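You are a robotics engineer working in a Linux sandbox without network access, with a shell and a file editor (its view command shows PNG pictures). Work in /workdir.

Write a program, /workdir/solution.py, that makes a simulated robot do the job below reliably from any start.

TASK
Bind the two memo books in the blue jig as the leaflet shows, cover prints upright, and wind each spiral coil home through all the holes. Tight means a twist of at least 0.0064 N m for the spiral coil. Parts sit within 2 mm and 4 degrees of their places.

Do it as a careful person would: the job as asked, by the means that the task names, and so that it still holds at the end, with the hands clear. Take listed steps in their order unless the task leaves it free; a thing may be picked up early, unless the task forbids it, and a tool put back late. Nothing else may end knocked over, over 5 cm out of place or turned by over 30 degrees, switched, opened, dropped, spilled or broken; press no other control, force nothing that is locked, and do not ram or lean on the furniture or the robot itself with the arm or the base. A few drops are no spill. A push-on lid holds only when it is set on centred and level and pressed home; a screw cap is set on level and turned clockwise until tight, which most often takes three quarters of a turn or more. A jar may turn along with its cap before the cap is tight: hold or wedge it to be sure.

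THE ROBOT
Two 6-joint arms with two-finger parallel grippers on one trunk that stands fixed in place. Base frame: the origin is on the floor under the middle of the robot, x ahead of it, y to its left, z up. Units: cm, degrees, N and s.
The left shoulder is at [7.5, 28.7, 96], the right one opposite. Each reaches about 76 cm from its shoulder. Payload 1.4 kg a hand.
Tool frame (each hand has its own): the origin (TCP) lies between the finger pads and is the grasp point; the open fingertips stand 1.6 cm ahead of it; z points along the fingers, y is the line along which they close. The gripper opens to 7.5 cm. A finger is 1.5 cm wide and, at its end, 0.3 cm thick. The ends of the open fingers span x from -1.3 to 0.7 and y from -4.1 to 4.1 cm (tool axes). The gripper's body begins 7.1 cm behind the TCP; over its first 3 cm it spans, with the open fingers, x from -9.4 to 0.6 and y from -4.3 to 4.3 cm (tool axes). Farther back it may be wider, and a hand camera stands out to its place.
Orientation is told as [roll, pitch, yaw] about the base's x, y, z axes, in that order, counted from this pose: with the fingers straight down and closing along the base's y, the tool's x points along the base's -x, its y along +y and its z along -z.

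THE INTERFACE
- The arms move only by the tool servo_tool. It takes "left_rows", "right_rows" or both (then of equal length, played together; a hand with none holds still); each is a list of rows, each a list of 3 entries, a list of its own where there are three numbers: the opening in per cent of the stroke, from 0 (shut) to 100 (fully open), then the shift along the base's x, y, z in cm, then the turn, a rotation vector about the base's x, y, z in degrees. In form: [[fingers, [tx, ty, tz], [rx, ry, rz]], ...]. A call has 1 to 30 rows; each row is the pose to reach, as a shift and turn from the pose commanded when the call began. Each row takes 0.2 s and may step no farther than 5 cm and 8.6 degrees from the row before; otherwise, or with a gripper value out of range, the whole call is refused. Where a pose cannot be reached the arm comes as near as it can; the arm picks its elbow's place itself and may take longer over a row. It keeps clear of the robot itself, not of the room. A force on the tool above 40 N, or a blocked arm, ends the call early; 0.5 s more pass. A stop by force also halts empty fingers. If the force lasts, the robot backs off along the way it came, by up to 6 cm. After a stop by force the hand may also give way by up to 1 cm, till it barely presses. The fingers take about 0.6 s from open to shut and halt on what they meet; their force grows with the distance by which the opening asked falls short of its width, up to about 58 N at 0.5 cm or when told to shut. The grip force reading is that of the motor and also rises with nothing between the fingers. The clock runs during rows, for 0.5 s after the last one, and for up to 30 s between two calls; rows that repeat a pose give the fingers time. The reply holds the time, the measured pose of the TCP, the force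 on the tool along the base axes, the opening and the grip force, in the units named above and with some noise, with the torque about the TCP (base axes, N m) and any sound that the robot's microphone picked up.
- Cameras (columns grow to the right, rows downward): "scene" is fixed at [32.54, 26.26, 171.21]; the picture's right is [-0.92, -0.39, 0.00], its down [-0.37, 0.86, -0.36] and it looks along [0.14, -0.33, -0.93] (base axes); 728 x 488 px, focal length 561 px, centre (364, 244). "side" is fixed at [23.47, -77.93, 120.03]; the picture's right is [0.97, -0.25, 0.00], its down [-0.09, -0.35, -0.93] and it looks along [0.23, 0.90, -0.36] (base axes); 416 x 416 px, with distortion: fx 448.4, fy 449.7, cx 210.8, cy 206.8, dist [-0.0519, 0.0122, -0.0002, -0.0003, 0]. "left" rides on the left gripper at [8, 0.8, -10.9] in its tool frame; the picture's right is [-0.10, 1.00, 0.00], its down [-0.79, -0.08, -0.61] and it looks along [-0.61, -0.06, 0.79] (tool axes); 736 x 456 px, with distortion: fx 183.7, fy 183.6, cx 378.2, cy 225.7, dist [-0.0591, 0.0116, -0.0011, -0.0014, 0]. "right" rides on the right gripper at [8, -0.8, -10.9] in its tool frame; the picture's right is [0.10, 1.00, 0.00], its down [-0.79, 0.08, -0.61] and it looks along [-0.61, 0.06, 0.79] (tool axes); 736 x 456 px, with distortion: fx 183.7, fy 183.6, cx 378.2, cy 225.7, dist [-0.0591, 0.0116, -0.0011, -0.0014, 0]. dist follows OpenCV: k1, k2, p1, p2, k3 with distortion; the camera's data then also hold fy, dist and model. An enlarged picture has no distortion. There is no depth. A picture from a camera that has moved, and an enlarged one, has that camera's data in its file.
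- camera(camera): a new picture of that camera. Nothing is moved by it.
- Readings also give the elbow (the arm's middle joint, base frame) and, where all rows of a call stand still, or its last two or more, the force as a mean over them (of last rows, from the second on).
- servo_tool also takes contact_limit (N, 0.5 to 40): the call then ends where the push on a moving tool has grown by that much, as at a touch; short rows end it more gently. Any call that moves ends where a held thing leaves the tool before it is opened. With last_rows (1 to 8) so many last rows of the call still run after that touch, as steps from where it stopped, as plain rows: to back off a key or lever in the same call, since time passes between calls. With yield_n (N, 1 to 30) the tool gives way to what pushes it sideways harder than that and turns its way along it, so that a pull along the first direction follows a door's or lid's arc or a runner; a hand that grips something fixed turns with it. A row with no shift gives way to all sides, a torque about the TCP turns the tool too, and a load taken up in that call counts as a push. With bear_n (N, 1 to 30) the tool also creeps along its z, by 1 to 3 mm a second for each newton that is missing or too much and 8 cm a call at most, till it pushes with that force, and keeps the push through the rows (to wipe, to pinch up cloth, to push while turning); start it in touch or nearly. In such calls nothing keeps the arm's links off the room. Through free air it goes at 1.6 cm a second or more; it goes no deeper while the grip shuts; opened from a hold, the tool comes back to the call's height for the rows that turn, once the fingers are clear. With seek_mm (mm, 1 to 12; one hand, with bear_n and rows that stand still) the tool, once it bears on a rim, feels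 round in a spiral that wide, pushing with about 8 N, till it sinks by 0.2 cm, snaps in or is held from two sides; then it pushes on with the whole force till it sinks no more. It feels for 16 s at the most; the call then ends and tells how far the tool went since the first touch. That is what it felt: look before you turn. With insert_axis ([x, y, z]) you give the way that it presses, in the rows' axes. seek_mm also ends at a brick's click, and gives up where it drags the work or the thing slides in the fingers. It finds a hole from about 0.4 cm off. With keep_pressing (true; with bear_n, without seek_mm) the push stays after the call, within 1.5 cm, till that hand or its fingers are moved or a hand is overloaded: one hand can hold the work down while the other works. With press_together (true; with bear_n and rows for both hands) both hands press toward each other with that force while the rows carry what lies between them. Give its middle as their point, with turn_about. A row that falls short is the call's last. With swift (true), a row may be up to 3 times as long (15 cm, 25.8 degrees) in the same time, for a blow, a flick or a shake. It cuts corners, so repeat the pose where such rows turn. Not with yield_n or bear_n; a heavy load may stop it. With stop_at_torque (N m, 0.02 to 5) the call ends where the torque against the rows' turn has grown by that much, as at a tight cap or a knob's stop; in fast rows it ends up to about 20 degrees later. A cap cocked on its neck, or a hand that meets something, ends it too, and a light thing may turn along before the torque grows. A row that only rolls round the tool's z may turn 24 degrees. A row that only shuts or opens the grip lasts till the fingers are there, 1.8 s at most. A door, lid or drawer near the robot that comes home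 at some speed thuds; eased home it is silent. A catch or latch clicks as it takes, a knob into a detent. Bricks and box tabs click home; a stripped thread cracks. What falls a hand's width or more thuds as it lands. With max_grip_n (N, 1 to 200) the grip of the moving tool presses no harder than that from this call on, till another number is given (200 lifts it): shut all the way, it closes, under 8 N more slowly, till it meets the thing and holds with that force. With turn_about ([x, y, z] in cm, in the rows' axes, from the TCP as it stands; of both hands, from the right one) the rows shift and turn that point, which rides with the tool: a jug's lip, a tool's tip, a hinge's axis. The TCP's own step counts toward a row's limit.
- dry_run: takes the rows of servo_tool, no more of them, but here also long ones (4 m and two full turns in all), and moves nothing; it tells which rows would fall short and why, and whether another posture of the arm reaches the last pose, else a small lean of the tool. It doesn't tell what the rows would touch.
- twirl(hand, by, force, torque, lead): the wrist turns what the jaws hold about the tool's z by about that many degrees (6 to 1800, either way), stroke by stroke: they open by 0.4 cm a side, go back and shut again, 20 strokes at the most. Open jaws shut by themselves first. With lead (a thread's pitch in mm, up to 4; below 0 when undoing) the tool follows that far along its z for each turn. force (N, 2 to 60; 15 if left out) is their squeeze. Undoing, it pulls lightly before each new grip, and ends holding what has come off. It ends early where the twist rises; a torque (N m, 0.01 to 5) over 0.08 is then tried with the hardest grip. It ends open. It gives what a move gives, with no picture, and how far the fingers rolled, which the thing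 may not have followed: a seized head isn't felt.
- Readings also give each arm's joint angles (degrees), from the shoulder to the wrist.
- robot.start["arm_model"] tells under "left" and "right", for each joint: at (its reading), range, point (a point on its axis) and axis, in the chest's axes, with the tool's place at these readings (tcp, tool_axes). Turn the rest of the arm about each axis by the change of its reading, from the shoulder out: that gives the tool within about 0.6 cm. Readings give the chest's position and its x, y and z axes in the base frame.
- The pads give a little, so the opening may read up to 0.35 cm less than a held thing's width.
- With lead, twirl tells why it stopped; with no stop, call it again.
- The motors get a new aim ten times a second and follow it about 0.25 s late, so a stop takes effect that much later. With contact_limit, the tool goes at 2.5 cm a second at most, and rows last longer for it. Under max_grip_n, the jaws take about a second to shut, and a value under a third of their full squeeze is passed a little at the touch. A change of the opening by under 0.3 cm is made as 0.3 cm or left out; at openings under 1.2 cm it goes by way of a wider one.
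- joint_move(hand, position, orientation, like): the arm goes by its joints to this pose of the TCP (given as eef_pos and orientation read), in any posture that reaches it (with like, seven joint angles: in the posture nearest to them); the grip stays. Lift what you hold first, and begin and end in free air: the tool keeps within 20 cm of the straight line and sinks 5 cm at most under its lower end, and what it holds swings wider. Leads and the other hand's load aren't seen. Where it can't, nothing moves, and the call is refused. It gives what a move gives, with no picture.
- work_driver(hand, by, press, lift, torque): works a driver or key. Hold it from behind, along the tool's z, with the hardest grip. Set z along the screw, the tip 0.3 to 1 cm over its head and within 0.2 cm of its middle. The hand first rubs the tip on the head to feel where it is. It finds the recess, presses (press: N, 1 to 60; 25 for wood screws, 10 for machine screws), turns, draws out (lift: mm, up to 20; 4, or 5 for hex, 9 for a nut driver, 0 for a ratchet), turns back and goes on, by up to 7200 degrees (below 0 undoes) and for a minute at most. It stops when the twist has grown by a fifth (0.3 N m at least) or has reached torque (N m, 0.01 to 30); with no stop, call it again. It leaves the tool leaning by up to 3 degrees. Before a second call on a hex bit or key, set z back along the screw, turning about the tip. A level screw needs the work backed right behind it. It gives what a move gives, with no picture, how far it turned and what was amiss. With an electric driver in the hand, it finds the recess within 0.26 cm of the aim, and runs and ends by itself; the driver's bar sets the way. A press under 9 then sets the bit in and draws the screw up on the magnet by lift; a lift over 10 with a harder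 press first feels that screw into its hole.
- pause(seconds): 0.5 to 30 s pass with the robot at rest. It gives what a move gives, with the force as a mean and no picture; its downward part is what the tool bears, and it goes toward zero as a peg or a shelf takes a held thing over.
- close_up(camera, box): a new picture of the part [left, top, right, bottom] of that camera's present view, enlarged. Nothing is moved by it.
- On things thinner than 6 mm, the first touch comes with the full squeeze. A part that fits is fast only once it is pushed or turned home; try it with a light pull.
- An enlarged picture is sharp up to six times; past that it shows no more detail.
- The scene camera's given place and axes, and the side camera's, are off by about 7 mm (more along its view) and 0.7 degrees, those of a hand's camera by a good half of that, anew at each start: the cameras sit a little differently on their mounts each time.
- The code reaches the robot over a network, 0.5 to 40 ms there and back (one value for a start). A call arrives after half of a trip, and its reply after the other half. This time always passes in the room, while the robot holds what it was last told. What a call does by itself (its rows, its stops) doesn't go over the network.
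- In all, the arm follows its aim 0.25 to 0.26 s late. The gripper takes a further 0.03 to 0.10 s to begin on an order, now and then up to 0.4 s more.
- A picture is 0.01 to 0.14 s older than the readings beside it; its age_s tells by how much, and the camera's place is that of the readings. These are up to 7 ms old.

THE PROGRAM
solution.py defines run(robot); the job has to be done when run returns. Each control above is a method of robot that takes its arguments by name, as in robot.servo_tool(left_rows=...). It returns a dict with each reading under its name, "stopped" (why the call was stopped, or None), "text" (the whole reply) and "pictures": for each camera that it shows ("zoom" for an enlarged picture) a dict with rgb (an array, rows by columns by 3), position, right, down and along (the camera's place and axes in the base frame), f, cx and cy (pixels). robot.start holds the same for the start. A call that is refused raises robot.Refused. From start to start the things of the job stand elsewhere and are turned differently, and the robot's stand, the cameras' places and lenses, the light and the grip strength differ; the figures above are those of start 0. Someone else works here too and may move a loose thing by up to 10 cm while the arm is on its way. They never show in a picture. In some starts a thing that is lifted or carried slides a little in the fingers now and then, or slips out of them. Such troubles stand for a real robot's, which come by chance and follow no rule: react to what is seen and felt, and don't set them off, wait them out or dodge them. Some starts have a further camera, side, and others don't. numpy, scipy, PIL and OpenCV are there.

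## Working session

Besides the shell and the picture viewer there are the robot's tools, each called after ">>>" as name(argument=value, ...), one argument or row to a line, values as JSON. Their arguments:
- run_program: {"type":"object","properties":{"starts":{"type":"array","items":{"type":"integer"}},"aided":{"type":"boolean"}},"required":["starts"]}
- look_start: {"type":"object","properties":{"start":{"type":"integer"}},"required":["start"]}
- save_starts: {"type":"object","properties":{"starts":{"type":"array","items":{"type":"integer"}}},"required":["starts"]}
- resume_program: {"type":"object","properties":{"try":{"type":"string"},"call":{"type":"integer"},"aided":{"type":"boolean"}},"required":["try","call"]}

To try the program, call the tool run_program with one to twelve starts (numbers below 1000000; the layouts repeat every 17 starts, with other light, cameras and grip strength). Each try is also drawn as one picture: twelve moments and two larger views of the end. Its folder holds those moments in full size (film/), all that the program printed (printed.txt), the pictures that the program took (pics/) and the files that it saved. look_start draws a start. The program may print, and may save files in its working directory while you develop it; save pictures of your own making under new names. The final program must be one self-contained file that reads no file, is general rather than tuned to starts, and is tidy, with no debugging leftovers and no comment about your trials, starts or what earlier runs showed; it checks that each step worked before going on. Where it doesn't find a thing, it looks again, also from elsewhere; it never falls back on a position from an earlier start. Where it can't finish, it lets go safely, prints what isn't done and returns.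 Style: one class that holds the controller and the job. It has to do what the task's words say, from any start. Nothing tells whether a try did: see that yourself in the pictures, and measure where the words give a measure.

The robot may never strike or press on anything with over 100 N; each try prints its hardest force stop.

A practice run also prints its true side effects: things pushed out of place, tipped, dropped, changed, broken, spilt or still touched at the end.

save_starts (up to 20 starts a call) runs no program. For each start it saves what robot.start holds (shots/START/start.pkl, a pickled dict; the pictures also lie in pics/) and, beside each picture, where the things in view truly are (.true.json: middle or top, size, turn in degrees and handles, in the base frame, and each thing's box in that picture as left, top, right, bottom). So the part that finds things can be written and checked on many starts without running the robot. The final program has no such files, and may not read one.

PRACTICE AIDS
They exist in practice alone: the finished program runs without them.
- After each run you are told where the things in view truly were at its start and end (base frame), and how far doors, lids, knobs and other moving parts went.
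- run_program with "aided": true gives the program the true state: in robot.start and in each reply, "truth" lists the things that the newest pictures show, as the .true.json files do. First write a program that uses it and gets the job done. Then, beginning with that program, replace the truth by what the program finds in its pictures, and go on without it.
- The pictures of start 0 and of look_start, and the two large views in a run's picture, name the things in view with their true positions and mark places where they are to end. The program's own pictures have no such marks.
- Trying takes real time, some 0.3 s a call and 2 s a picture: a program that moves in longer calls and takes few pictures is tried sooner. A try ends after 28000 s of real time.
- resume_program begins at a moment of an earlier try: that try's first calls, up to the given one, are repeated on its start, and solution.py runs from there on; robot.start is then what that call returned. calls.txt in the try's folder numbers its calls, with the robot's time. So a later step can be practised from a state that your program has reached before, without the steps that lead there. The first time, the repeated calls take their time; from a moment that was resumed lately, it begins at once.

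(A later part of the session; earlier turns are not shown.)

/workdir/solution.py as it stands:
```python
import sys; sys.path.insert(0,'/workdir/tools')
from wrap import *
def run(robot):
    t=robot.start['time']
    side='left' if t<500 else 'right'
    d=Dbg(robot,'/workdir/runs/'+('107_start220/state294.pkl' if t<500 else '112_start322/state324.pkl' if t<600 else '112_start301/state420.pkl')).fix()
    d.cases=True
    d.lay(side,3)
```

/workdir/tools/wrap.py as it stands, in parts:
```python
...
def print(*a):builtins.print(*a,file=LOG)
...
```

View /workdir/v/a.png

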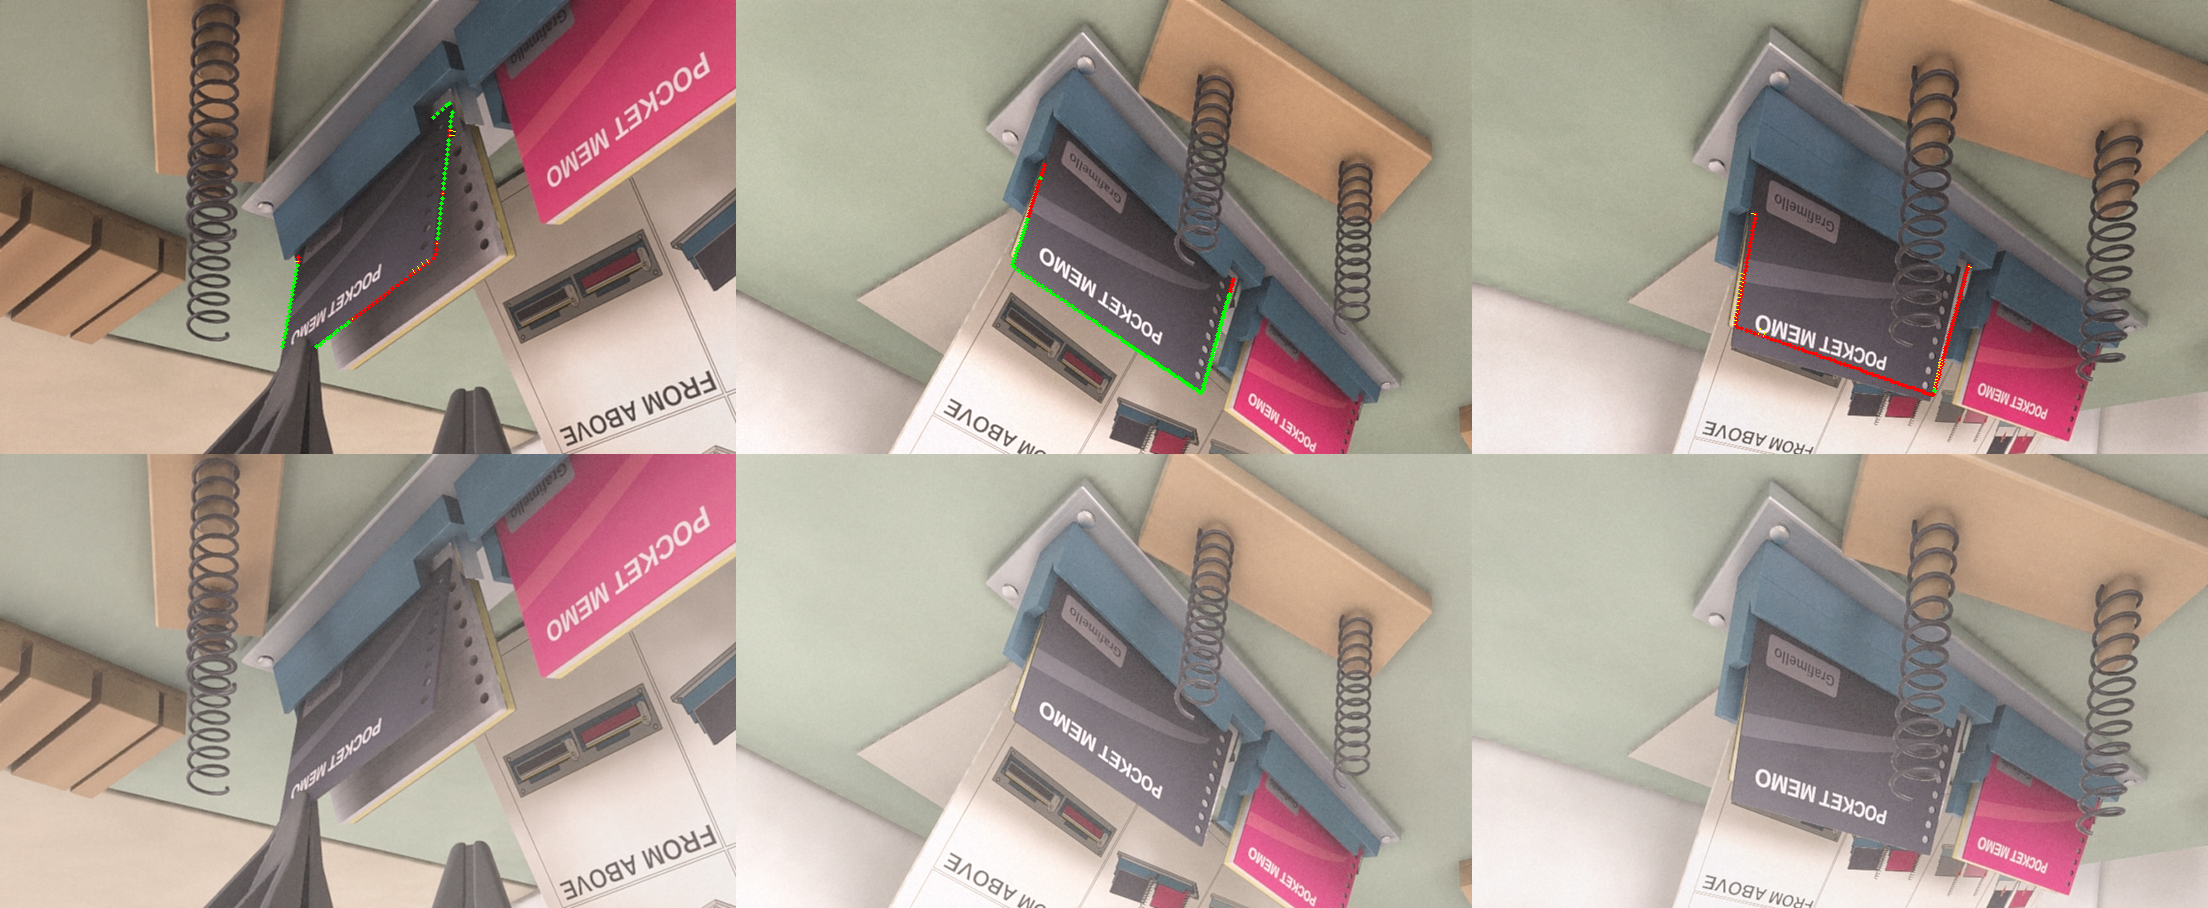

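```bash
cd /workdir/runs; for d in 061_start20 077_start118; do grep -B12 -m1 "left the tool" $d/log.txt | grep -E "plan|width" | cut -c1-120; done; python3 - <<'E'
import glob,re,collections
H=collections.Counter()
for f in sorted(glob.glob('0[6-9]*/log.txt')+glob.glob('1*/log.txt')):
    plan=None;first=False
    for l in open(f):
        m=re.match(r'\s+plan (left|right) (\d) (\S+) \[(.*?)\] (\S+) (\S+)',l)
        if m:plan=m.groups();H[plan[3].split(',')[-1]]+=1;first=True
        m=re.match(r'\s+fit\d+ . \w+ load \[(.*?)\].*share (\S+) surprise \S+\s*$',l)
        if m and first and plan:
            v=[float(a) for a in m[1].split()]
            if (abs(v[2])>.6 or abs(v[1])>.6 or abs(v[3])>3) and float(m[2])>.85:print(f.split('/')[0],plan,v);first=False
        if l.startswith('== over'):first=False
print(H)
E
```

```text
   plan right 2 0.03 [28, 1] 0 -14
   width 0.34 held [ 0.05  0.19 -0.08  0.32  0.04  0.08]
   plan right 2 0.04 [28, 1, 5] 0 -14
   width 0.34 held [-0.03 -0.01 -0.1   0.02  0.22 -0.09]
061_start46 ('right', '0', '0.43', '28, 3', '0', '-14') [-0.04, -0.18, -1.16, -7.83, -0.14, -0.17]
077_start101 ('left', '2', '0.44', '28, -1, 5', '0', '-14') [-0.04, -0.1, -0.99, -6.55, 0.05, 0.61]
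077_start107 ('right', '0', '0.05', '28, 1, 5', '0', '-14') [0.02, 0.15, -0.73, -0.06, 0.41, -0.16]
077_start118 ('left', '2', '0.59', '28, -1, 5', '0', '-14') [-0.0, -0.31, -0.4, -3.39, 0.15, 0.51]
078_start110 ('left', '0', '4.51', '10, 1, 5', '7', '-10') [-0.02, -0.22, -0.62, 0.05, 0.3, 0.09]
078_start112 ('right', '0', '0.08', '28, 1, 5', '0', '-14') [0.04, 0.04, -0.76, 0.39, 0.22, -0.25]
078_start114 ('left', '0', '0.73', '20, -1, 5', '0', '-14') [-0.0, -0.21, -0.59, -6.03, -0.09, 0.2]
078_start114 ('right', '2', '1.12', '28, 3, 5', '0', '-10') [-0.0, 0.08, -0.2, -4.21, 0.1, -0.37]
088_start114 ('left', '1', '1.12', '10, 1, 5', '0', '-14') [-0.04, -0.09, -1.56, 2.46, 0.11, 0.36]
088_start118 ('right', '1', '0.11', '28, 1, 5', '0', '-14') [-0.04, 0.28, -1.48, -0.31, 0.08, -0.47]
088_start118 ('left', '2', '0.5', '28, -1, 5', '0', '-14') [-0.04, -0.38, -1.13, 0.74, 0.08, 0.51]
112_start301 ('left', '1', '1.16', '1, 0, 1, 5', '0', '-14') [0.01, 0.01, -2.2, 0.59, 0.51, 0.22]
112_start301 ('right', '1', '1.46', '1, 28, 3, 6.5', '0', '-14') [-0.03, 0.04, -0.34, -3.23, 0.16, -0.16]
112_start305 ('right', '2', '0.13', '1, 28, 1, 5', '0', '-14') [-0.06, 0.17, -1.37, 0.18, 0.24, -0.16]
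112_start306 ('right', '1', '1.03', '1, 28, 1, 5', '0', '-22') [-0.07, 0.28, -2.05, 1.89, -0.04, -0.33]
Counter({' 5': 371, ' 1': 33, ' 6.5': 6, ' 3': 4, ' -1': 3, ' -3': 2})
```

```bash
cd /workdir/tools; cat fake.py
```

```text
import sys,pickle,json,glob,time
sys.path.insert(0,'/workdir/tools')
import bind
from bind import *
np.set_printoptions(precision=2,suppress=True,linewidth=220)
JIGS=[(62,-.5),(52,4.5),(47,9.5),(52,9.5),(62,9.5),(52,-.5),(57,4.5),(47,9.5),(57,9.5),(57,4.5),(52,9.5),(52,4.5),(47,-.5),(52,14.5),(52,4.5),(62,-.5),(52,9.5)]
def layout(s):
    T={}
    for f in sorted(glob.glob(f'/workdir/shots/{s}/pics/*.true.json')):
        for t in json.load(open(f))['things']:T[(t['name'],tuple(t['centre']))]=t
    r=sorted([t for t in T.values() if t['name']=='sheet rack'],key=lambda t:-t['centre'][1]);b=[t for t in T.values() if t['name']=='peg board'][0]
    f=lambda t:(*t['centre'][:2],t['yaw']+90)
    return {'jig':(*JIGS[s],0),'left rack':f(r[0]),'right rack':f(r[1]),'peg board':f(b)}
def random_layout(k):
    r=np.random.default_rng(k);J=np.array(JIGS[r.integers(17)]);J=np.array([J[0],JIGS[r.integers(17)][1]])
    while 1:
        L={'jig':(*J,0),'left rack':(J[0]-r.uniform(4,19),J[1]+r.uniform(15,28),r.uniform(-37,37)),'right rack':(J[0]-r.uniform(4,19),J[1]-r.uniform(15,28),r.uniform(-37,37)),'peg board':(J[0]-r.uniform(8,21),J[1]+r.uniform(-8,9),r.uniform(-37,37))}
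        half={'jig':(4,16),'left rack':(6.9,6.4),'right rack':(6.9,6.4),'peg board':(2.5,7)}
        R={n:((v[0],v[1]),(2*half[n][0]+1.,2*half[n][1]+1.),v[2]) for n,v in L.items()};N=list(R)
        if not any(cv2.rotatedRectangleIntersection(R[a],R[b])[0] for i,a in enumerate(N) for b in N[:i]):return L
class Robot:
    class Refused(Exception):pass
    def __init__(s,k):s.start=pickle.load(open(f'/workdir/shots/{k%17}/start.pkl','rb'))
class Fake(Binder):
    verbose=False
    def __init__(s,k,L=None):
        s.q={};s.L=L or (layout(k%17) if k<1000 else random_layout(k));s.log=[];s.phase='';s.worst={};s.caught=False
        super().__init__(Robot(k))
        r=np.random.default_rng(k)
        for side in SIDES:
            if k>=17:s.x[s.slots[side].start:][:6]=r.normal(0,1,6)*[1.5,.7,.8,3,1.3,2.2]+[0,-1,.5,0,0,0]
    def motors(s,side):
        if side not in s.q:s.q[side]=super().motors(side)
        return s.q[side]
    def joints(s,side):return s.motors(side)
    def flag(s,what,v):
        import inspect
        where='/'.join(f.function for f in inspect.stack()[2:7] if f.function not in('persist','work','line','<module>','main','drive'))
        key=(s.phase.split(' of the ')[-1] if s.phase.startswith('lay') else s.phase,where,what);s.worst[key]=max(s.worst.get(key,0),v)
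    def drive(s,side,path,slack=False,**o):
        P=[s.tool(side,q=q) for q in path];pts=s.outline(side,slip=0)
        skip=[side+' rack','jig','left sheet','right sheet','left coil','right coil','coil'] if s.inline else []
        if s.inline and s.phase.startswith('bind'):skip=skip[1:]+['coils','peg board']
        r=s.room_left(pts,P,s.obstacles(side,skip))
        r=min(r,s.arm_room(side,path,s.obstacles(side)))
        if r<.7 and s.inline:s.flag('tight by',.7-r)
        step=np.abs(np.diff([s.q[side]]+list(path),axis=0)).max()
        if step>12:s.flag('jump',step)
        s.q[side]=np.array(path[-1])
        if s.q[side][2]<35:s.flag('elbow under 35 by',35-s.q[side][2])
    inline=False
    def line(s,side,*g,**o):
        s.inline=True;super().line(side,*g,**o);s.inline=False
        m=np.linalg.norm(gap(s.tool(side),g[-1])*[1,1,1,.26,.26,.26])
        if m>.15:s.flag('miss',m)
    def grip(s,side,opening,force=200):
        s.arms[side].opening=opening
        if opening==0 and force==20:opening=1.72
        elif opening==0 and force==3:opening=1.72
        elif opening==0:opening=THICK[min(3,s.laid[side])]-.05
        s.now[side+'_opening']=opening;return opening
    def picture(s,side,*a,**k):return Record(side=side)
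    def weigh(s,*a,**k):return True
    def check_load(s,side):
        t=s.things[side+' load']
        if not t.body.wire:
            g=gap(s.seat(side,s.laid[side]),s.where(side+' load'))
            if g[2]<2 and g[1]<0:t.place=t.place@pose(-Y*g[1])
    def sight_coil(s,side,w):return s.things[side+' load'].body.foot
    def sheet_error(s,side,book):
        name,layer=book+' sheet',s.laid[book]-1
        s.expect(name,solid(sheet_parts(book,layer),1,True),inverse(s.where('jig'))@s.seat(book,layer),[0]*6,'jig');return 0,0,1e-3
    def discover(s,view,name,parts,xs,ys,yaws):
        x,y,a=s.L[name]
        if not(xs[0]<x<xs[1] and ys[0]<y<ys[1]):s.flag('outside search '+name,1)
        s.expect(name,parts,pose((x,y,74),turn(Z*a)),[0]*6);return True
    def find_ends(s,view,name,low,high):
        if name.endswith('load'):return s.things[name].body.foot
        s.dn=getattr(s,'dn',0)+1;return high-1-(7.1 if s.dn%3!=1 else 6)
    def probe(s,*a):pass
    probe2=probe
    def mark(s,what,side):
        if what=='step':s.phase=side
    def note(s,*a):
        t=' '.join(str(np.round(v,2) if isinstance(v,(float,np.floating)) else v) for v in a)
        if s.verbose and (a[0]!='travel' or a[3]<a[5]):print('   ',t)
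        if a[0]=='TROUBLE':s.log.append(s.phase+': '+t)
        if a[0]=='plan coil' or a[0]=='plan' and a[3]>3 or a[0] in('plan coil','plan press','plan wind','watch','touch') and a[1]>2.5:s.log.append(t)
        if a[0]=='travel' and a[3]<.1:s.flag('travel tight',.1-a[3])
bind.reach_of_colour=lambda *a:4
def main(k):
    f=Fake(k);f.verbose=len(sys.argv)==2 and '-' not in sys.argv[1];t=time.process_time()
    import io,contextlib
    o=io.StringIO()
    with contextlib.redirect_stdout(sys.stdout if f.verbose else o):f.work()
    out=f"{k} {[tuple(np.round(v).astype(int).tolist()) for v in f.L.values()]} {o.getvalue()[:70].strip()} {time.process_time()-t:.0f}s"
    for l in dict.fromkeys(f.log):out+='\n     '+l[:150]
    for k,v in f.worst.items():out+=f"\n     {k[0][-28:]} {k[1]} {k[2]} {v:.2f}"
    return out
if __name__=='__main__':
    ks=[k for a in sys.argv[1:] for k in(range(int(a.split('-')[0]),int(a.split('-')[1])+1) if '-' in a else [int(a)])]
    from multiprocessing import Pool
    if len(ks)==1:print(main(ks[0]))
    else:
        with Pool(2) as p:
            for o in p.imap(main,ks):print(o,flush=True)
```

```bash
cd /workdir; ls; ls tools; wc -l tools/base.py tools/bind.py; cat tools/build.py; cat tools/dev_solution.py; ls runs | tail -20
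```

```text
pics
runs
shots
solution.py
start0
tools
v
Js.pkl
__pycache__
arm.py
base.py
base_v1.py
base_v4.py
base_v5.py
base_v6.py
base_v7.py
bind.py
bind_v1.py
bind_v10.py
bind_v11.py
bind_v12.py
bind_v13.py
bind_v14.py
bind_v2.py
bind_v3.py
bind_v4.py
bind_v5.py
bind_v6.py
bind_v7.py
build.py
cases.py
core.py
dev.py
dev_solution.py
ed.py
fake.py
final_try.py
fm.py
jigfit0.py
jigfit1.py
kin.py
lg.sh
mont.py
pm.py
reach.py
solution_076.py
solution_096.py
sumf.py
summ.py
t_cal.py
t_cmp.py
t_coil.py
t_edge.py
t_end.py
t_fing.py
t_geo.py
t_hole.py
t_jig.py
t_lag.py
t_lag2.py
t_load.py
t_own.py
t_peck.py
t_play.py
t_r2.py
t_reach.py
t_res.py
t_res2.py
t_seat.py
t_seek.py
t_space.py
t_tmp.py
t_two.py
t_up.py
t_up2.py
vis.py
which.txt
wrap.py
x_push.py
x_wipe.py
  470 tools/base.py
 1121 tools/bind.py
 1591 total
import ast,re,sys
base=open('/workdir/tools/base.py').read();src=open('/workdir/tools/bind.py').read().replace('from base import *\n','')
HOOKS={'note','mark','note_fit','note_ends','probe','probe2'}
drop=set()
for n in ast.walk(ast.parse(src)):
    if isinstance(n,ast.FunctionDef) and n.name in HOOKS:drop|=set(range(n.lineno,n.end_lineno+2))
    if isinstance(n,ast.Expr) and isinstance(n.value,ast.Call) and getattr(n.value.func,'attr','') in HOOKS:drop|=set(range(n.lineno,n.end_lineno+1))
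    if isinstance(n,ast.Assign) and getattr(n.targets[0],'attr','')=='search':drop.add(n.lineno)
src='\n'.join(l for k,l in enumerate(src.split('\n'),1) if k not in drop)
head='''"""Bind two memo books in the blue jig: stack the sheets in its troughs, then wind a spiral coil into each.

The hands' cameras measure the jig, the parts and the arms' own errors by fitting edge models to
their pictures; one Kalman filter holds all of it, and every move is worked out from that belief."""

'''
out=head+base+'\n\n# ---------------------------------------------------------------- the job\n'+src+'\n\ndef run(robot):\n    Binder(robot).work()\n'
ast.parse(out);open(sys.argv[1] if sys.argv[1:] else '/workdir/solution.py','w').write(out);print(out.count('\n'),'lines')
import sys; sys.path.insert(0,'/workdir/tools')
from wrap import *
def run(robot):
    d=Dbg(robot);d.work()
112_start300
112_start301
112_start302
112_start303
112_start304
112_start305
112_start306
112_start307
112_start322
112_start339
113_start322
114_start322
115_start322
116_start322
117_start301
118_start220
119_start301
120_start301
121_start220
122_start220
```

```bash
cd /workdir; cat tools/base.py
```

```text
from itertools import product
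from types import SimpleNamespace as Record

import cv2
import numpy as np
from scipy.spatial import ConvexHull
from scipy.spatial.transform import Rotation

X, Y, Z = np.eye(3)


# ---------------------------------------------------------------- poses

def turn(vector):
    """Rotation matrix of a rotation vector in degrees."""
    return cv2.Rodrigues(np.radians(np.asarray(vector, float)))[0]


def turn_vector(matrix):
    return Rotation.from_matrix(matrix[:3, :3]).as_rotvec(degrees=True)


def pose(point=(0, 0, 0), axes=np.eye(3)):
    T = np.eye(4)
    T[:3, :3], T[:3, 3] = axes, point
    return T


def nudge(x):
    """Pose of a shift x[:3] and a turn x[3:6]."""
    return pose(x[:3], turn(x[3:6]))


def gap(A, B):
    """The nudge that takes pose A to pose B, in A's axes."""
    D = inverse(A) @ B
    return np.r_[D[:3, 3], turn_vector(D)]


def inverse(T):
    return pose(-T[:3, 3] @ T[:3, :3], T[:3, :3].T)


def carry(T, points):
    return np.asarray(points, float) @ T[:3, :3].T + T[:3, 3]


def unit(v):
    return v / np.maximum(np.linalg.norm(v, axis=-1, keepdims=True), 1e-9)


def cheapest(options, penalty):
    """Of options (cost, *details), the one whose cost and penalty add up to the least."""
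    best = (np.inf,)
    for cost, *details in sorted(options, key=lambda option: option[0]):
        if cost < best[0]:
            best = min(best, (cost + penalty(*details), *details), key=lambda option: option[0])
    return best


def slopes(function, x, step=0.01):
    """Value and Jacobian of a function."""
    value = function(x)
    return value, np.stack([(function(x + step * e) - value) / step for e in np.eye(len(x))], -1)


# ---------------------------------------------------------------- solids

def box(xs, ys, zs):
    return np.array([(x, y, z) for x in xs for y in ys for z in zs], float)


def within(planes, points, margin=0.0):
    return np.any([(points @ p[:, :3].T + p[:, 3] < margin).all(1) for p in planes], 0)


def solid(parts, spacing=0.13, plain=False):
    """A union of convex parts [(corners, tint)], with points along its sharp edges, sparser along the long ones.

    Of a plain one, only the outline is looked for."""
    planes, rows = [], []
    for corners, tint in parts:
        corners = np.asarray(corners, float)
        faces = np.unique(ConvexHull(corners).equations.round(6), axis=0)
        planes.append(faces)
        on = np.abs(corners @ faces[:, :3].T + faces[:, 3]) < 1e-3
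        for i, j in zip(*np.triu_indices(len(corners), 1)):
            both = faces[on[i] & on[j], :3]
            if len(both) == 2:
                run = corners[j] - corners[i]
                count = max(1, round(np.linalg.norm(run) ** 0.5 / spacing))
                rows += [(corners[i] + run * (k + 0.5) / count, unit(run), both[0], both[1], tint)
                         for k in range(count)]
    point, along, one, other, tint = map(np.array, zip(*rows))
    keep = np.ones(len(point), bool)
    for a, b in ((one, other), (other, one)):
        beyond = point + 0.03 * unit(b - a * (a * b).sum(1, keepdims=True))
        keep &= ~within(planes, beyond - 0.005 * a) | within(planes, beyond + 0.01 * a)
    return Record(planes=planes, tints=[t for _, t in parts], corners=np.vstack([c for c, _ in parts]), wire=0,
                  plain=plain, point=point[keep], along=along[keep], one=one[keep], other=other[keep], tint=tint[keep])


def thinned(body, keep):
    """A body with only some of its edge points."""
    kept = {name: getattr(body, name)[keep] for name in ("point", "along", "one", "other", "tint")}
    return Record(**{**vars(body), **kept})


def first_hit(body, eye, points, margin=0.0):
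    """For rays from eye through points: how far (1 is at the point) the body is met, and in which tint."""
    rays = points - eye
    best, tint = np.full(len(points), np.inf), np.full(len(points), -1)
    for faces, own in zip(body.planes, body.tints):
        rate = rays @ faces[:, :3].T
        at = (margin - faces[:, :3] @ eye - faces[:, 3]) / np.where(rate == 0, 1e-9, rate)
        enter = np.where(rate < 0, at, 0).max(1).clip(0)
        hit = (enter < np.where(rate >= 0, at, np.inf).min(1)) & (enter < best)
        best[hit], tint[hit] = enter[hit], own
    return best, tint


# ---------------------------------------------------------------- pictures

ANY, TABLE, BLUE, WOOD, YELLOW, RED, NEUTRAL, DARK, PALE = range(-1, 8)


def view_of(picture):
    u, _, v = np.linalg.svd(np.array([picture["right"], picture["down"], picture["along"]]).T)
    soft = cv2.GaussianBlur(picture["rgb"].astype(np.float32) + 6, (0, 0), 0.8)
    return Record(rgb=picture["rgb"], place=pose(picture["position"], u @ v), dist=picture.get("dist"),
                  f=np.array([picture["f"], picture.get("fy", picture["f"])]),
                  centre=np.array([picture["cx"], picture["cy"]]) - 0.5,
                  size=np.array(picture["rgb"].shape[1::-1]),
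                  soft=soft, log=np.log(soft), level=np.median(soft[::4, ::4]),
                  grain=np.median(np.linalg.norm(soft[::4, 2:] - soft[::4, :-2], axis=2)))


def project(view, points):
    """Pixels of points given in the camera's axes."""
    x = points[..., :2] / np.maximum(points[..., 2:], 0.3)
    if view.dist is not None:
        k1, k2, p1, p2, _ = view.dist
        a, b = x[..., 0], x[..., 1]
        r = a * a + b * b
        g = 1 + k1 * r + k2 * r * r
        x = np.stack([a * g + 2 * p1 * a * b + p2 * (r + 2 * a * a),
                      b * g + p1 * (r + 2 * b * b) + 2 * p2 * a * b], -1)
    return x * view.f + view.centre


def read(image, pixels):
    pixels = pixels.astype(np.float32)
    return cv2.remap(image, pixels[..., 0], pixels[..., 1], cv2.INTER_LINEAR, borderMode=cv2.BORDER_REPLICATE)


def chroma(log):
    return log[..., [0, 2]] - log[..., [1]]


def table_chroma(view, points):
    """The table's colour in a picture, from points (in the camera's axes) that mostly lie on it."""
    pixel = project(view, points)
    pixel = pixel[(points[:, 2] > 2) & (pixel > 0).all(1) & (pixel < view.size).all(1)]
    c = chroma(read(view.log, pixel[None])[0])
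    c = c[c.sum(1) < np.median(c.sum(1))]
    return np.median(c, 0)


def likeness(c, tint):
    """How well colours c (red and blue against the table's) suit a tint, 0 to 1."""
    a, b = c[..., 0], c[..., 1]
    x = {TABLE: 0.17 - np.hypot(a, b), BLUE: np.minimum(b - a - 0.33, -a - 0.08),
         WOOD: np.minimum(np.minimum(a - 0.15, a - b - 0.22), 0.1 - b), YELLOW: np.minimum(-0.2 - b, 0.34 - a),
         RED: np.minimum(a - 0.5, b - 0.1), NEUTRAL: np.minimum(0.3 - np.abs(a - b), a + b - 0.12)}[min(tint, NEUTRAL)]
    return 1 / (1 + np.exp(np.clip(-x / 0.04, -30, 30)))


def edge_points(view, body, place, others, limit):
    """The edge points of a body (place: its pose in the camera) that show, with the tints beside them."""
    eye = inverse(place)[:3, 3]
    ray = eye - body.point
    faces = 1 if body.wire else sum((normal * ray).sum(1) > 0 for normal in (body.one, body.other))
    facing = faces == 1 if body.plain else faces > 0
    seen = carry(place, body.point)
    pixel = project(view, seen)
    pick = np.flatnonzero(facing & (seen[:, 2] > 2) & (pixel > 3).all(1) & (pixel < view.size - 4).all(1))
    pick = pick[first_hit(body, eye, body.point[pick], -0.01)[0] > 1]
    for other, at, margin in others:
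        pick = pick[first_hit(other, inverse(at)[:3, 3], carry(inverse(at), seen[pick]), margin)[0] > 1]
    if len(pick) > limit:
        pick = pick[np.linspace(0, len(pick) - 1, limit).astype(int)]
    point = body.point[pick]
    out = unit(np.cross(body.along[pick], ray[pick]))
    run = unit(project(view, carry(place, point + 0.01 * body.along[pick])) - pixel[pick])
    normal = run[:, ::-1] * [-1, 1]
    out *= np.sign(((project(view, carry(place, point + 0.01 * out)) - pixel[pick]) * normal).sum(1))[:, None]
    if body.wire:
        flank = np.arange(len(pick)) % 2 * 2 - 1
        point = point + body.wire * out * flank[:, None]
        return point, project(view, carry(place, point)), normal * flank[:, None], [0 * flank + DARK, 0 * flank + ANY]
    sides = []
    for sign in (-1, 1):
        beside = point + sign * out * 3 * seen[pick, 2:] / view.f[0]
        depth, tint = first_hit(body, eye, beside)
        for other, at, _ in others:
            d, t = first_hit(other, inverse(at)[:3, 3], carry(inverse(at) @ place, beside))
            depth, tint = np.minimum(d, depth), np.where(d < depth, t, tint)
        sides.append(tint)
    return point, pixel[pick], normal, sides


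def edge_peaks(view, pixel, normal, sides, reach, count=6):
    """The likeliest edges across each point: their offsets in pixels and their weights."""
    steps = np.arange(-reach - 4, reach + 5.0)
    line = pixel[:, None] + steps[:, None] * normal[:, None]
    run = (normal[:, ::-1] * [-1, 1])[:, None]
    shade = sum(read(view.soft, line + k * run) for k in (-3, -1.5, 0, 1.5, 3)) / 5
    filled = np.minimum(cv2.morphologyEx(shade, cv2.MORPH_CLOSE, np.ones((1, 7), np.uint8)), 1.25 * shade)
    rows = (np.maximum(*sides) == PALE) & (np.minimum(*sides) == ANY)
    shade[rows] = filled[rows]                                                       # printed lines are no edges
    change, hue, colour = shade[:, 2:] - shade[:, :-2], unit(shade[:, 1:-1]), np.log(shade)
    rise = np.linalg.norm(2 * change - hue * (change * hue).sum(2, keepdims=True), axis=2)      # hue counts twice
    before, here, after = rise[:, 2:-4], rise[:, 3:-3], rise[:, 4:-2]
    strength = (here - 2 * view.grain) / (here + 0.08 * shade[:, 4:-4].mean(2))
    weight = ((here >= after) & (here > before)) * strength.clip(0)
    c, brighter = chroma(colour) - view.table, (colour[:, 7:-1] - colour[:, 1:-7]).mean(2)
    shadow = 0.7 * np.clip((0.5 - shade.mean(2) / view.level) / 0.12, 0, 1)         # too dark to show a colour
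    for side, sign, near, far in ((sides[0], 1, np.s_[1:-7], np.s_[7:-1]), (sides[1], -1, np.s_[7:-1], np.s_[1:-7])):
        weight[side == DARK] *= sign * brighter[side == DARK] > 0
        rows = (side == PALE) & (np.minimum(*sides) == BLUE)
        weight[rows] *= sign * brighter[rows] < 0.3
        for tint in set(side) - {ANY, DARK}:
            rows = side == tint
            behind = (tint == BLUE) | (tint == YELLOW) & (np.maximum(*sides)[rows, None] == PALE)
            weight[rows] *= 0.1 + 0.9 * np.maximum(likeness(c[rows, near], tint), shadow[rows, near] * behind)
            rows &= sides[0] != sides[1]
            if tint < NEUTRAL:
                weight[rows] *= 1 - 0.8 * likeness(c[rows, far], tint)
    offset = steps[4:-4] + np.clip(0.5 * (before - after) / np.minimum(before - 2 * here + after, -1e-6), -0.5, 0.5)
    best = np.argsort(-weight, 1)[:, :count]
    return np.take_along_axis(offset, best, 1), np.take_along_axis(weight, best, 1)


def reach_of_colour(view, place, starts, way):
    """How far the colour of a flat face goes on from these points of it."""
    steps = np.arange(0, 3, 0.02)
    colour = read(view.log, project(view, carry(place, starts[:, None] + steps[:, None] * way)))
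    change = np.median(np.linalg.norm(colour - np.median(colour[:, :10], (0, 1)), axis=2), 0)
    return steps[np.argmax(change > 0.45 * change.max())]


def settle(sights, x0, cov, tries=60, limit=450):
    """Find the unknowns x (prior x0, cov) with which the bodies' edges lie on those in the pictures.

    A sight is (view, body, function from x to the body's pose in the camera, other bodies that may hide it).
    Gives x, the information gained on it, and the share of the edges that were found."""
    random = np.random.default_rng(0)
    prior, x, spread = np.linalg.inv(cov), np.array(x0, float), cov
    gained, share = 0 * prior, 0.0
    for stage in range(4):
        found = []
        for view, body, place, others in sights:
            point, pixel, normal, sides = edge_points(view, body, place(x), others(x), limit)
            if len(point) >= 5:
                J = slopes(lambda v: (project(view, carry(place(v), point)) * normal).sum(1), x)[1]
                reach = int(np.clip(2.5 * np.percentile(np.sqrt(((J @ spread) * J).sum(1)), 80), 5, 110))
                found.append((J, *edge_peaks(view, pixel, normal, sides, reach), np.full(len(J), reach)))
        if not found:
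            return np.array(x0, float), 0 * prior, 0.0
        J, offset, weight, reach = (np.concatenate(part).astype(np.float32) for part in zip(*found))
        step = random.multivariate_normal(0 * x, spread, tries if reach.max() > 6 else 1)
        step[0] = 0
        for width in np.geomspace(max(reach.mean() / 4, 1.5), 0.9, 12):
            miss = offset - (step @ J.T).astype(np.float32)[..., None]
            pull = weight * np.exp(-0.5 * (miss / width) ** 2)
            total = pull.sum(2)
            trust = 0.3 / width ** 2 / (total + 0.15)
            gained = np.einsum("kn,ni,nj->kij", total * trust, J, J, optimize=True)
            away = x + step - x0
            score = 0.3 * np.log(total + 0.15).sum(1) - 0.5 * ((away @ prior) * away).sum(1)
            gradient = ((pull * miss).sum(2) * trust) @ J - away @ prior
            step += np.linalg.solve(gained + prior, gradient[..., None])[..., 0]
            best = np.argsort(-score)[:max(1, int(len(step) * 0.8))]
            step, gained, total = step[best], gained[best], total[best]
        x, gained, share = x + step[0], gained[0], float((total[0] > 0.15).mean())
        spread = np.linalg.inv(prior + gained / (300, 30, 3, 1)[stage])
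    return x, gained, share


# ---------------------------------------------------------------- the things of the job

LEAN = 15.0                           # degrees by which the jig's back walls lean


def station(k):
    """A trough of the jig: x into its back wall, y from its end stop to the holes, z up the wall."""
    return pose((-0.43, -14.35 + 15.5 * k, 1.55), turn(Y * LEAN))


def jig():
    """The jig, with few points on the edges of its plate, which are bevelled."""
    parts = [(box((-3.95, 3.95), (-15.85, 15.85), (0.02, 0.75)), NEUTRAL)]
    for k in (0, 1):
        low = lambda x: (x * np.sin(np.radians(LEAN)) - 0.8) / np.cos(np.radians(LEAN))
        local = [box((0, 0.82), (-0.82, 11.24), (0, 4.97)),
                 [(x, y, z) for x in (-1.87, 0.82) for y in (-0.82, 13.97) for z in (0, low(x))],
                 [(x, y, z) for y in (-0.82, 11.24)
                  for x, z in ((-1.24, 0), (-1.87, 0), (-1.87, 1.28), (-1.64, 1.28), (-1.24, 0.64))],
                 [(x, y, z) for x in (0, -1.24)
                  for y, z in ((-0.82, 0), (0, 0), (0, 2.27), (-0.41, 2.97), (-0.82, 2.97))],
                 [(x, y, z) for y in (1.77, 8.8) for x, z in ((0.82, low(0.82)), (0.82, 4.12), (3.14, low(3.14)))]]
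        parts += [(carry(station(k), corners), BLUE) for corners in local]
    body = solid(parts)
    return thinned(body, (body.tint == BLUE) | (np.arange(len(body.tint)) % 3 == 0))


THICK = (0.2, 0.4, 0.4, 0.2)          # back board, squared block, ruled block, cover


def sheet_tint(side, layer):
    return (PALE, YELLOW, PALE, RED if side == "left" else DARK)[layer]


def sheet_parts(side, layer, T=np.eye(4)):
    """A sheet: x toward its back, y toward its holes, z up from mid lower edge. A cover's back is pale."""
    t, tint = THICK[layer] / 2, sheet_tint(side, layer)
    plies = [((-t, t - 0.035), tint), ((t - 0.035, t), PALE)] if layer == 3 else [((-t, t), tint)]
    return [(carry(T, box(xs, (-6.35, 6.35), (0, 7.6))), tint) for xs, tint in plies]


def slot(layer):
    return pose((5.4 - 3.6 * layer, 0, 0.6))


def rack(side, taken):
    """A rack with the sheets that are still in it."""
    sheets = [part for k in range(taken, 4) for part in sheet_parts(side, k, slot(k))]
    return solid([(box((-6.9, 6.9), (-5, 5), (0.02, 2.6)), WOOD)] + sheets, plain=not sheets)


def post(radius, low, high):
    angles = np.arange(8) * np.pi / 4
    return np.array([(radius * np.cos(a), radius * np.sin(a), z) for a in angles for z in (low, high)])


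def peg_board():
    return solid([(box((-2.5, 2.5), (-7, 7), (0.02, 1.2)), WOOD)], plain=True)


PITCH, COIL_RADIUS, WIRE_LENGTH = 0.847, 0.8, 9.64
MOUTH = (0.44, 6.36, 7.6)             # where a coil's axis meets the top of a book, in the cover's axes


def helix(heights):
    angle = 2 * np.pi * np.asarray(heights) / PITCH
    return np.stack([COIL_RADIUS * np.cos(angle), COIL_RADIUS * np.sin(angle), heights], -1)


def coil(foot=0.0):
    """A spiral coil that begins at some height of a fixed screw line."""
    heights = foot + np.arange(0.4, WIRE_LENGTH - 0.4, PITCH / 40)
    return Record(planes=[], tints=[], corners=post(0.9, foot, foot + 9.8), wire=0.08, plain=True, foot=foot,
                  point=helix(heights), along=unit(helix(heights + 0.001) - helix(heights)))


def wire_evidence(view, place, heights, others):
    """For heights along a coil's screw line: 1 where the picture shows wire, -1 where it shows none."""
    core = carry(place, helix(heights))
    pixel = project(view, core)
    across = unit(project(view, carry(place, helix(heights + 0.001))) - pixel)[:, ::-1] * [-1, 1]
    light = view.log.mean(2)
    shade = [read(light, (pixel + k * across * view.f[0] / core[:, 2:])[None])[0]
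             for k in (-0.17, -0.04, 0, 0.04, 0.17)]
    middle = np.min(shade[1:4], 0)
    ridge = np.minimum(shade[0], shade[4]) - middle
    shown = (core[:, 2] > 2) & (pixel > 3).all(1) & (pixel < view.size - 4).all(1)
    for other, at, margin in others:
        shown &= first_hit(other, inverse(at)[:3, 3], carry(inverse(at), core), margin)[0] > 1
    wire = shown & (ridge > 0.25)
    if wire.sum() < 20:
        return 0 * heights
    bright = np.clip((middle - np.percentile(middle[wire], 80) - 0.3) / 0.25, 0, 1)
    return shown * (np.clip((ridge - 0.1) / 0.2, 0, 1) * (1 - bright) - bright * (ridge < 0.25))


def finger_parts(opening, rows=3):
    cuts = [(1.6, (-0.78, 0.49), 0.3), (-1.42, (-2.83, 0.73), 0.63),
            (-3.5, (-4.24, 0.86), 1.42), (-7.1, (-6.7, 1), 3.0)]
    return [([(x, s * (opening / 2 + y), z) for z, xs, w in cuts[k:k + 2] for x in xs for y in (0, w)], NEUTRAL)
            for s in (-1, 1) for k in range(rows)]


def hand_parts(opening):
    return finger_parts(opening) + [(box((-9.4, 0.8), (-4.5, 4.5), (-10, -6.9)), NEUTRAL),
                                    (box((-8.5, -0.5), (-4, 4), (-26, -10)), NEUTRAL)]


def seek(view, camera, body, level, xs, ys, yaws, covers=(), count=3):
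    """The places on the table (x, y, yaw) where a picture's colours suit a body best, with their scores."""
    colour = chroma(cv2.GaussianBlur(view.log, (0, 0), 1)) - view.table
    tints = sorted({TABLE, *body.tints})
    maps = np.dstack([likeness(colour, tint) for tint in tints]).astype(np.float32)
    hidden = np.zeros(maps.shape[:2], np.uint8)
    for corners in covers:
        cv2.fillConvexPoly(hidden, cv2.convexHull(project(view, corners).clip(-3000, 3000).astype(np.int32)), 1)
    maps[hidden > 0] = 0.3
    random = np.random.default_rng(0)
    low, high = body.corners.min(0), body.corners.max(0)
    probes = random.uniform(low - [1.5, 1.5, 0], high + [1.5, 1.5, 0], (260, 3))
    grid = np.stack(np.meshgrid(np.arange(*xs, 0.8), np.arange(*ys, 0.8), level), -1).reshape(-1, 3)
    cells = np.unique(grid // 12, axis=0, return_inverse=True)[1].ravel()
    C, found = inverse(camera), []
    for yaw in yaws:
        R = turn(Z * yaw)
        for cell in range(cells.max() + 1):
            spots = grid[cells == cell]
            tint = first_hit(body, (camera[:3, 3] - spots.mean(0)) @ R, probes)[1].clip(TABLE)
            weight = np.array([0.3 if t >= NEUTRAL else 1 for t in tint]) / np.sqrt(np.bincount(tint)[tint] + 10)
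            pixels = project(view, carry(C, spots)[:, None] + probes @ R.T @ C[:3, :3].T).astype(np.float32)
            seen = cv2.remap(maps, pixels[..., 0], pixels[..., 1], cv2.INTER_NEAREST, borderValue=[0.25] * 4)
            score = seen[:, np.arange(len(tint)), np.searchsorted(tints, tint)] @ weight / weight.sum()
            found.append((score.max(), *spots[score.argmax(), :2], yaw))
    best = []
    for row in sorted(found, reverse=True):
        if len(best) < count and all(np.hypot(row[1] - b[1], row[2] - b[2]) > 2.5 or abs(row[3] - b[3]) > 15
                                     for b in best):
            best.append(row)
    return best


# ---------------------------------------------------------------- arms

STRETCH = np.array([1, 1, 9, 1, 1, 1])          # the elbow keeps well clear of its stretched pose


def chain_of(start, side):
    model, used = start["arm_model"][side], [0, 1, 3, 4, 5, 6]
    chest = pose(start["chest position"], np.array(start["chest axes"]).T)
    u, _, v = np.linalg.svd(chest[:3, :3] @ np.array(model["tool_axes"]).T)
    return Record(used=used, at=np.array(model["at"])[used], limits=np.array(model["range"])[used].T,
                  points=carry(chest, model["point"])[used], tool=pose(carry(chest, model["tcp"]), u @ v),
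                  axes=unit(np.array(model["axis"])[used] @ chest[:3, :3].T))


def forward(chain, q):
    """The tool's pose, and each joint's point and axis."""
    T, points, axes = np.eye(4), [], []
    for point, axis, angle in zip(chain.points, chain.axes, q - chain.at):
        points.append(T[:3, :3] @ point + T[:3, 3])
        axes.append(T[:3, :3] @ axis)
        R = turn(axis * angle)
        T = T @ pose(point - R @ point, R)
    return T @ chain.tool, np.array(points), np.array(axes)


def solve(chain, goal, q, margin=0.0, rounds=40):
    """The joint angles near q that bring the tool to a pose, and by how much they miss it."""
    low, high = chain.limits[0] + margin * STRETCH, chain.limits[1] - margin
    for _ in range(rounds):
        T, points, axes = forward(chain, q)
        miss = np.r_[goal[:3, 3] - T[:3, 3], 7 * np.radians(turn_vector(goal[:3, :3] @ T[:3, :3].T))]
        J = np.c_[np.cross(axes, T[:3, 3] - points), 7 * axes].T
        damping = (0.2 + 4 * min(np.linalg.norm(miss), 3)) * np.eye(6)
        step = np.linalg.solve(J.T @ J + damping, J.T @ miss)
        J[:, (q <= low) & (step < 0) | (q >= high) & (step > 0)] = 0
        step = np.degrees(np.linalg.solve(J.T @ J + damping, J.T @ miss))
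        q, before = np.clip(q + step * 17 / max(17, np.abs(step).max()), low, high), q
        if np.abs(q - before).max() < 0.02:
            break
    return q, np.linalg.norm(miss * (1, 1, 1, 2, 2, 2))
```

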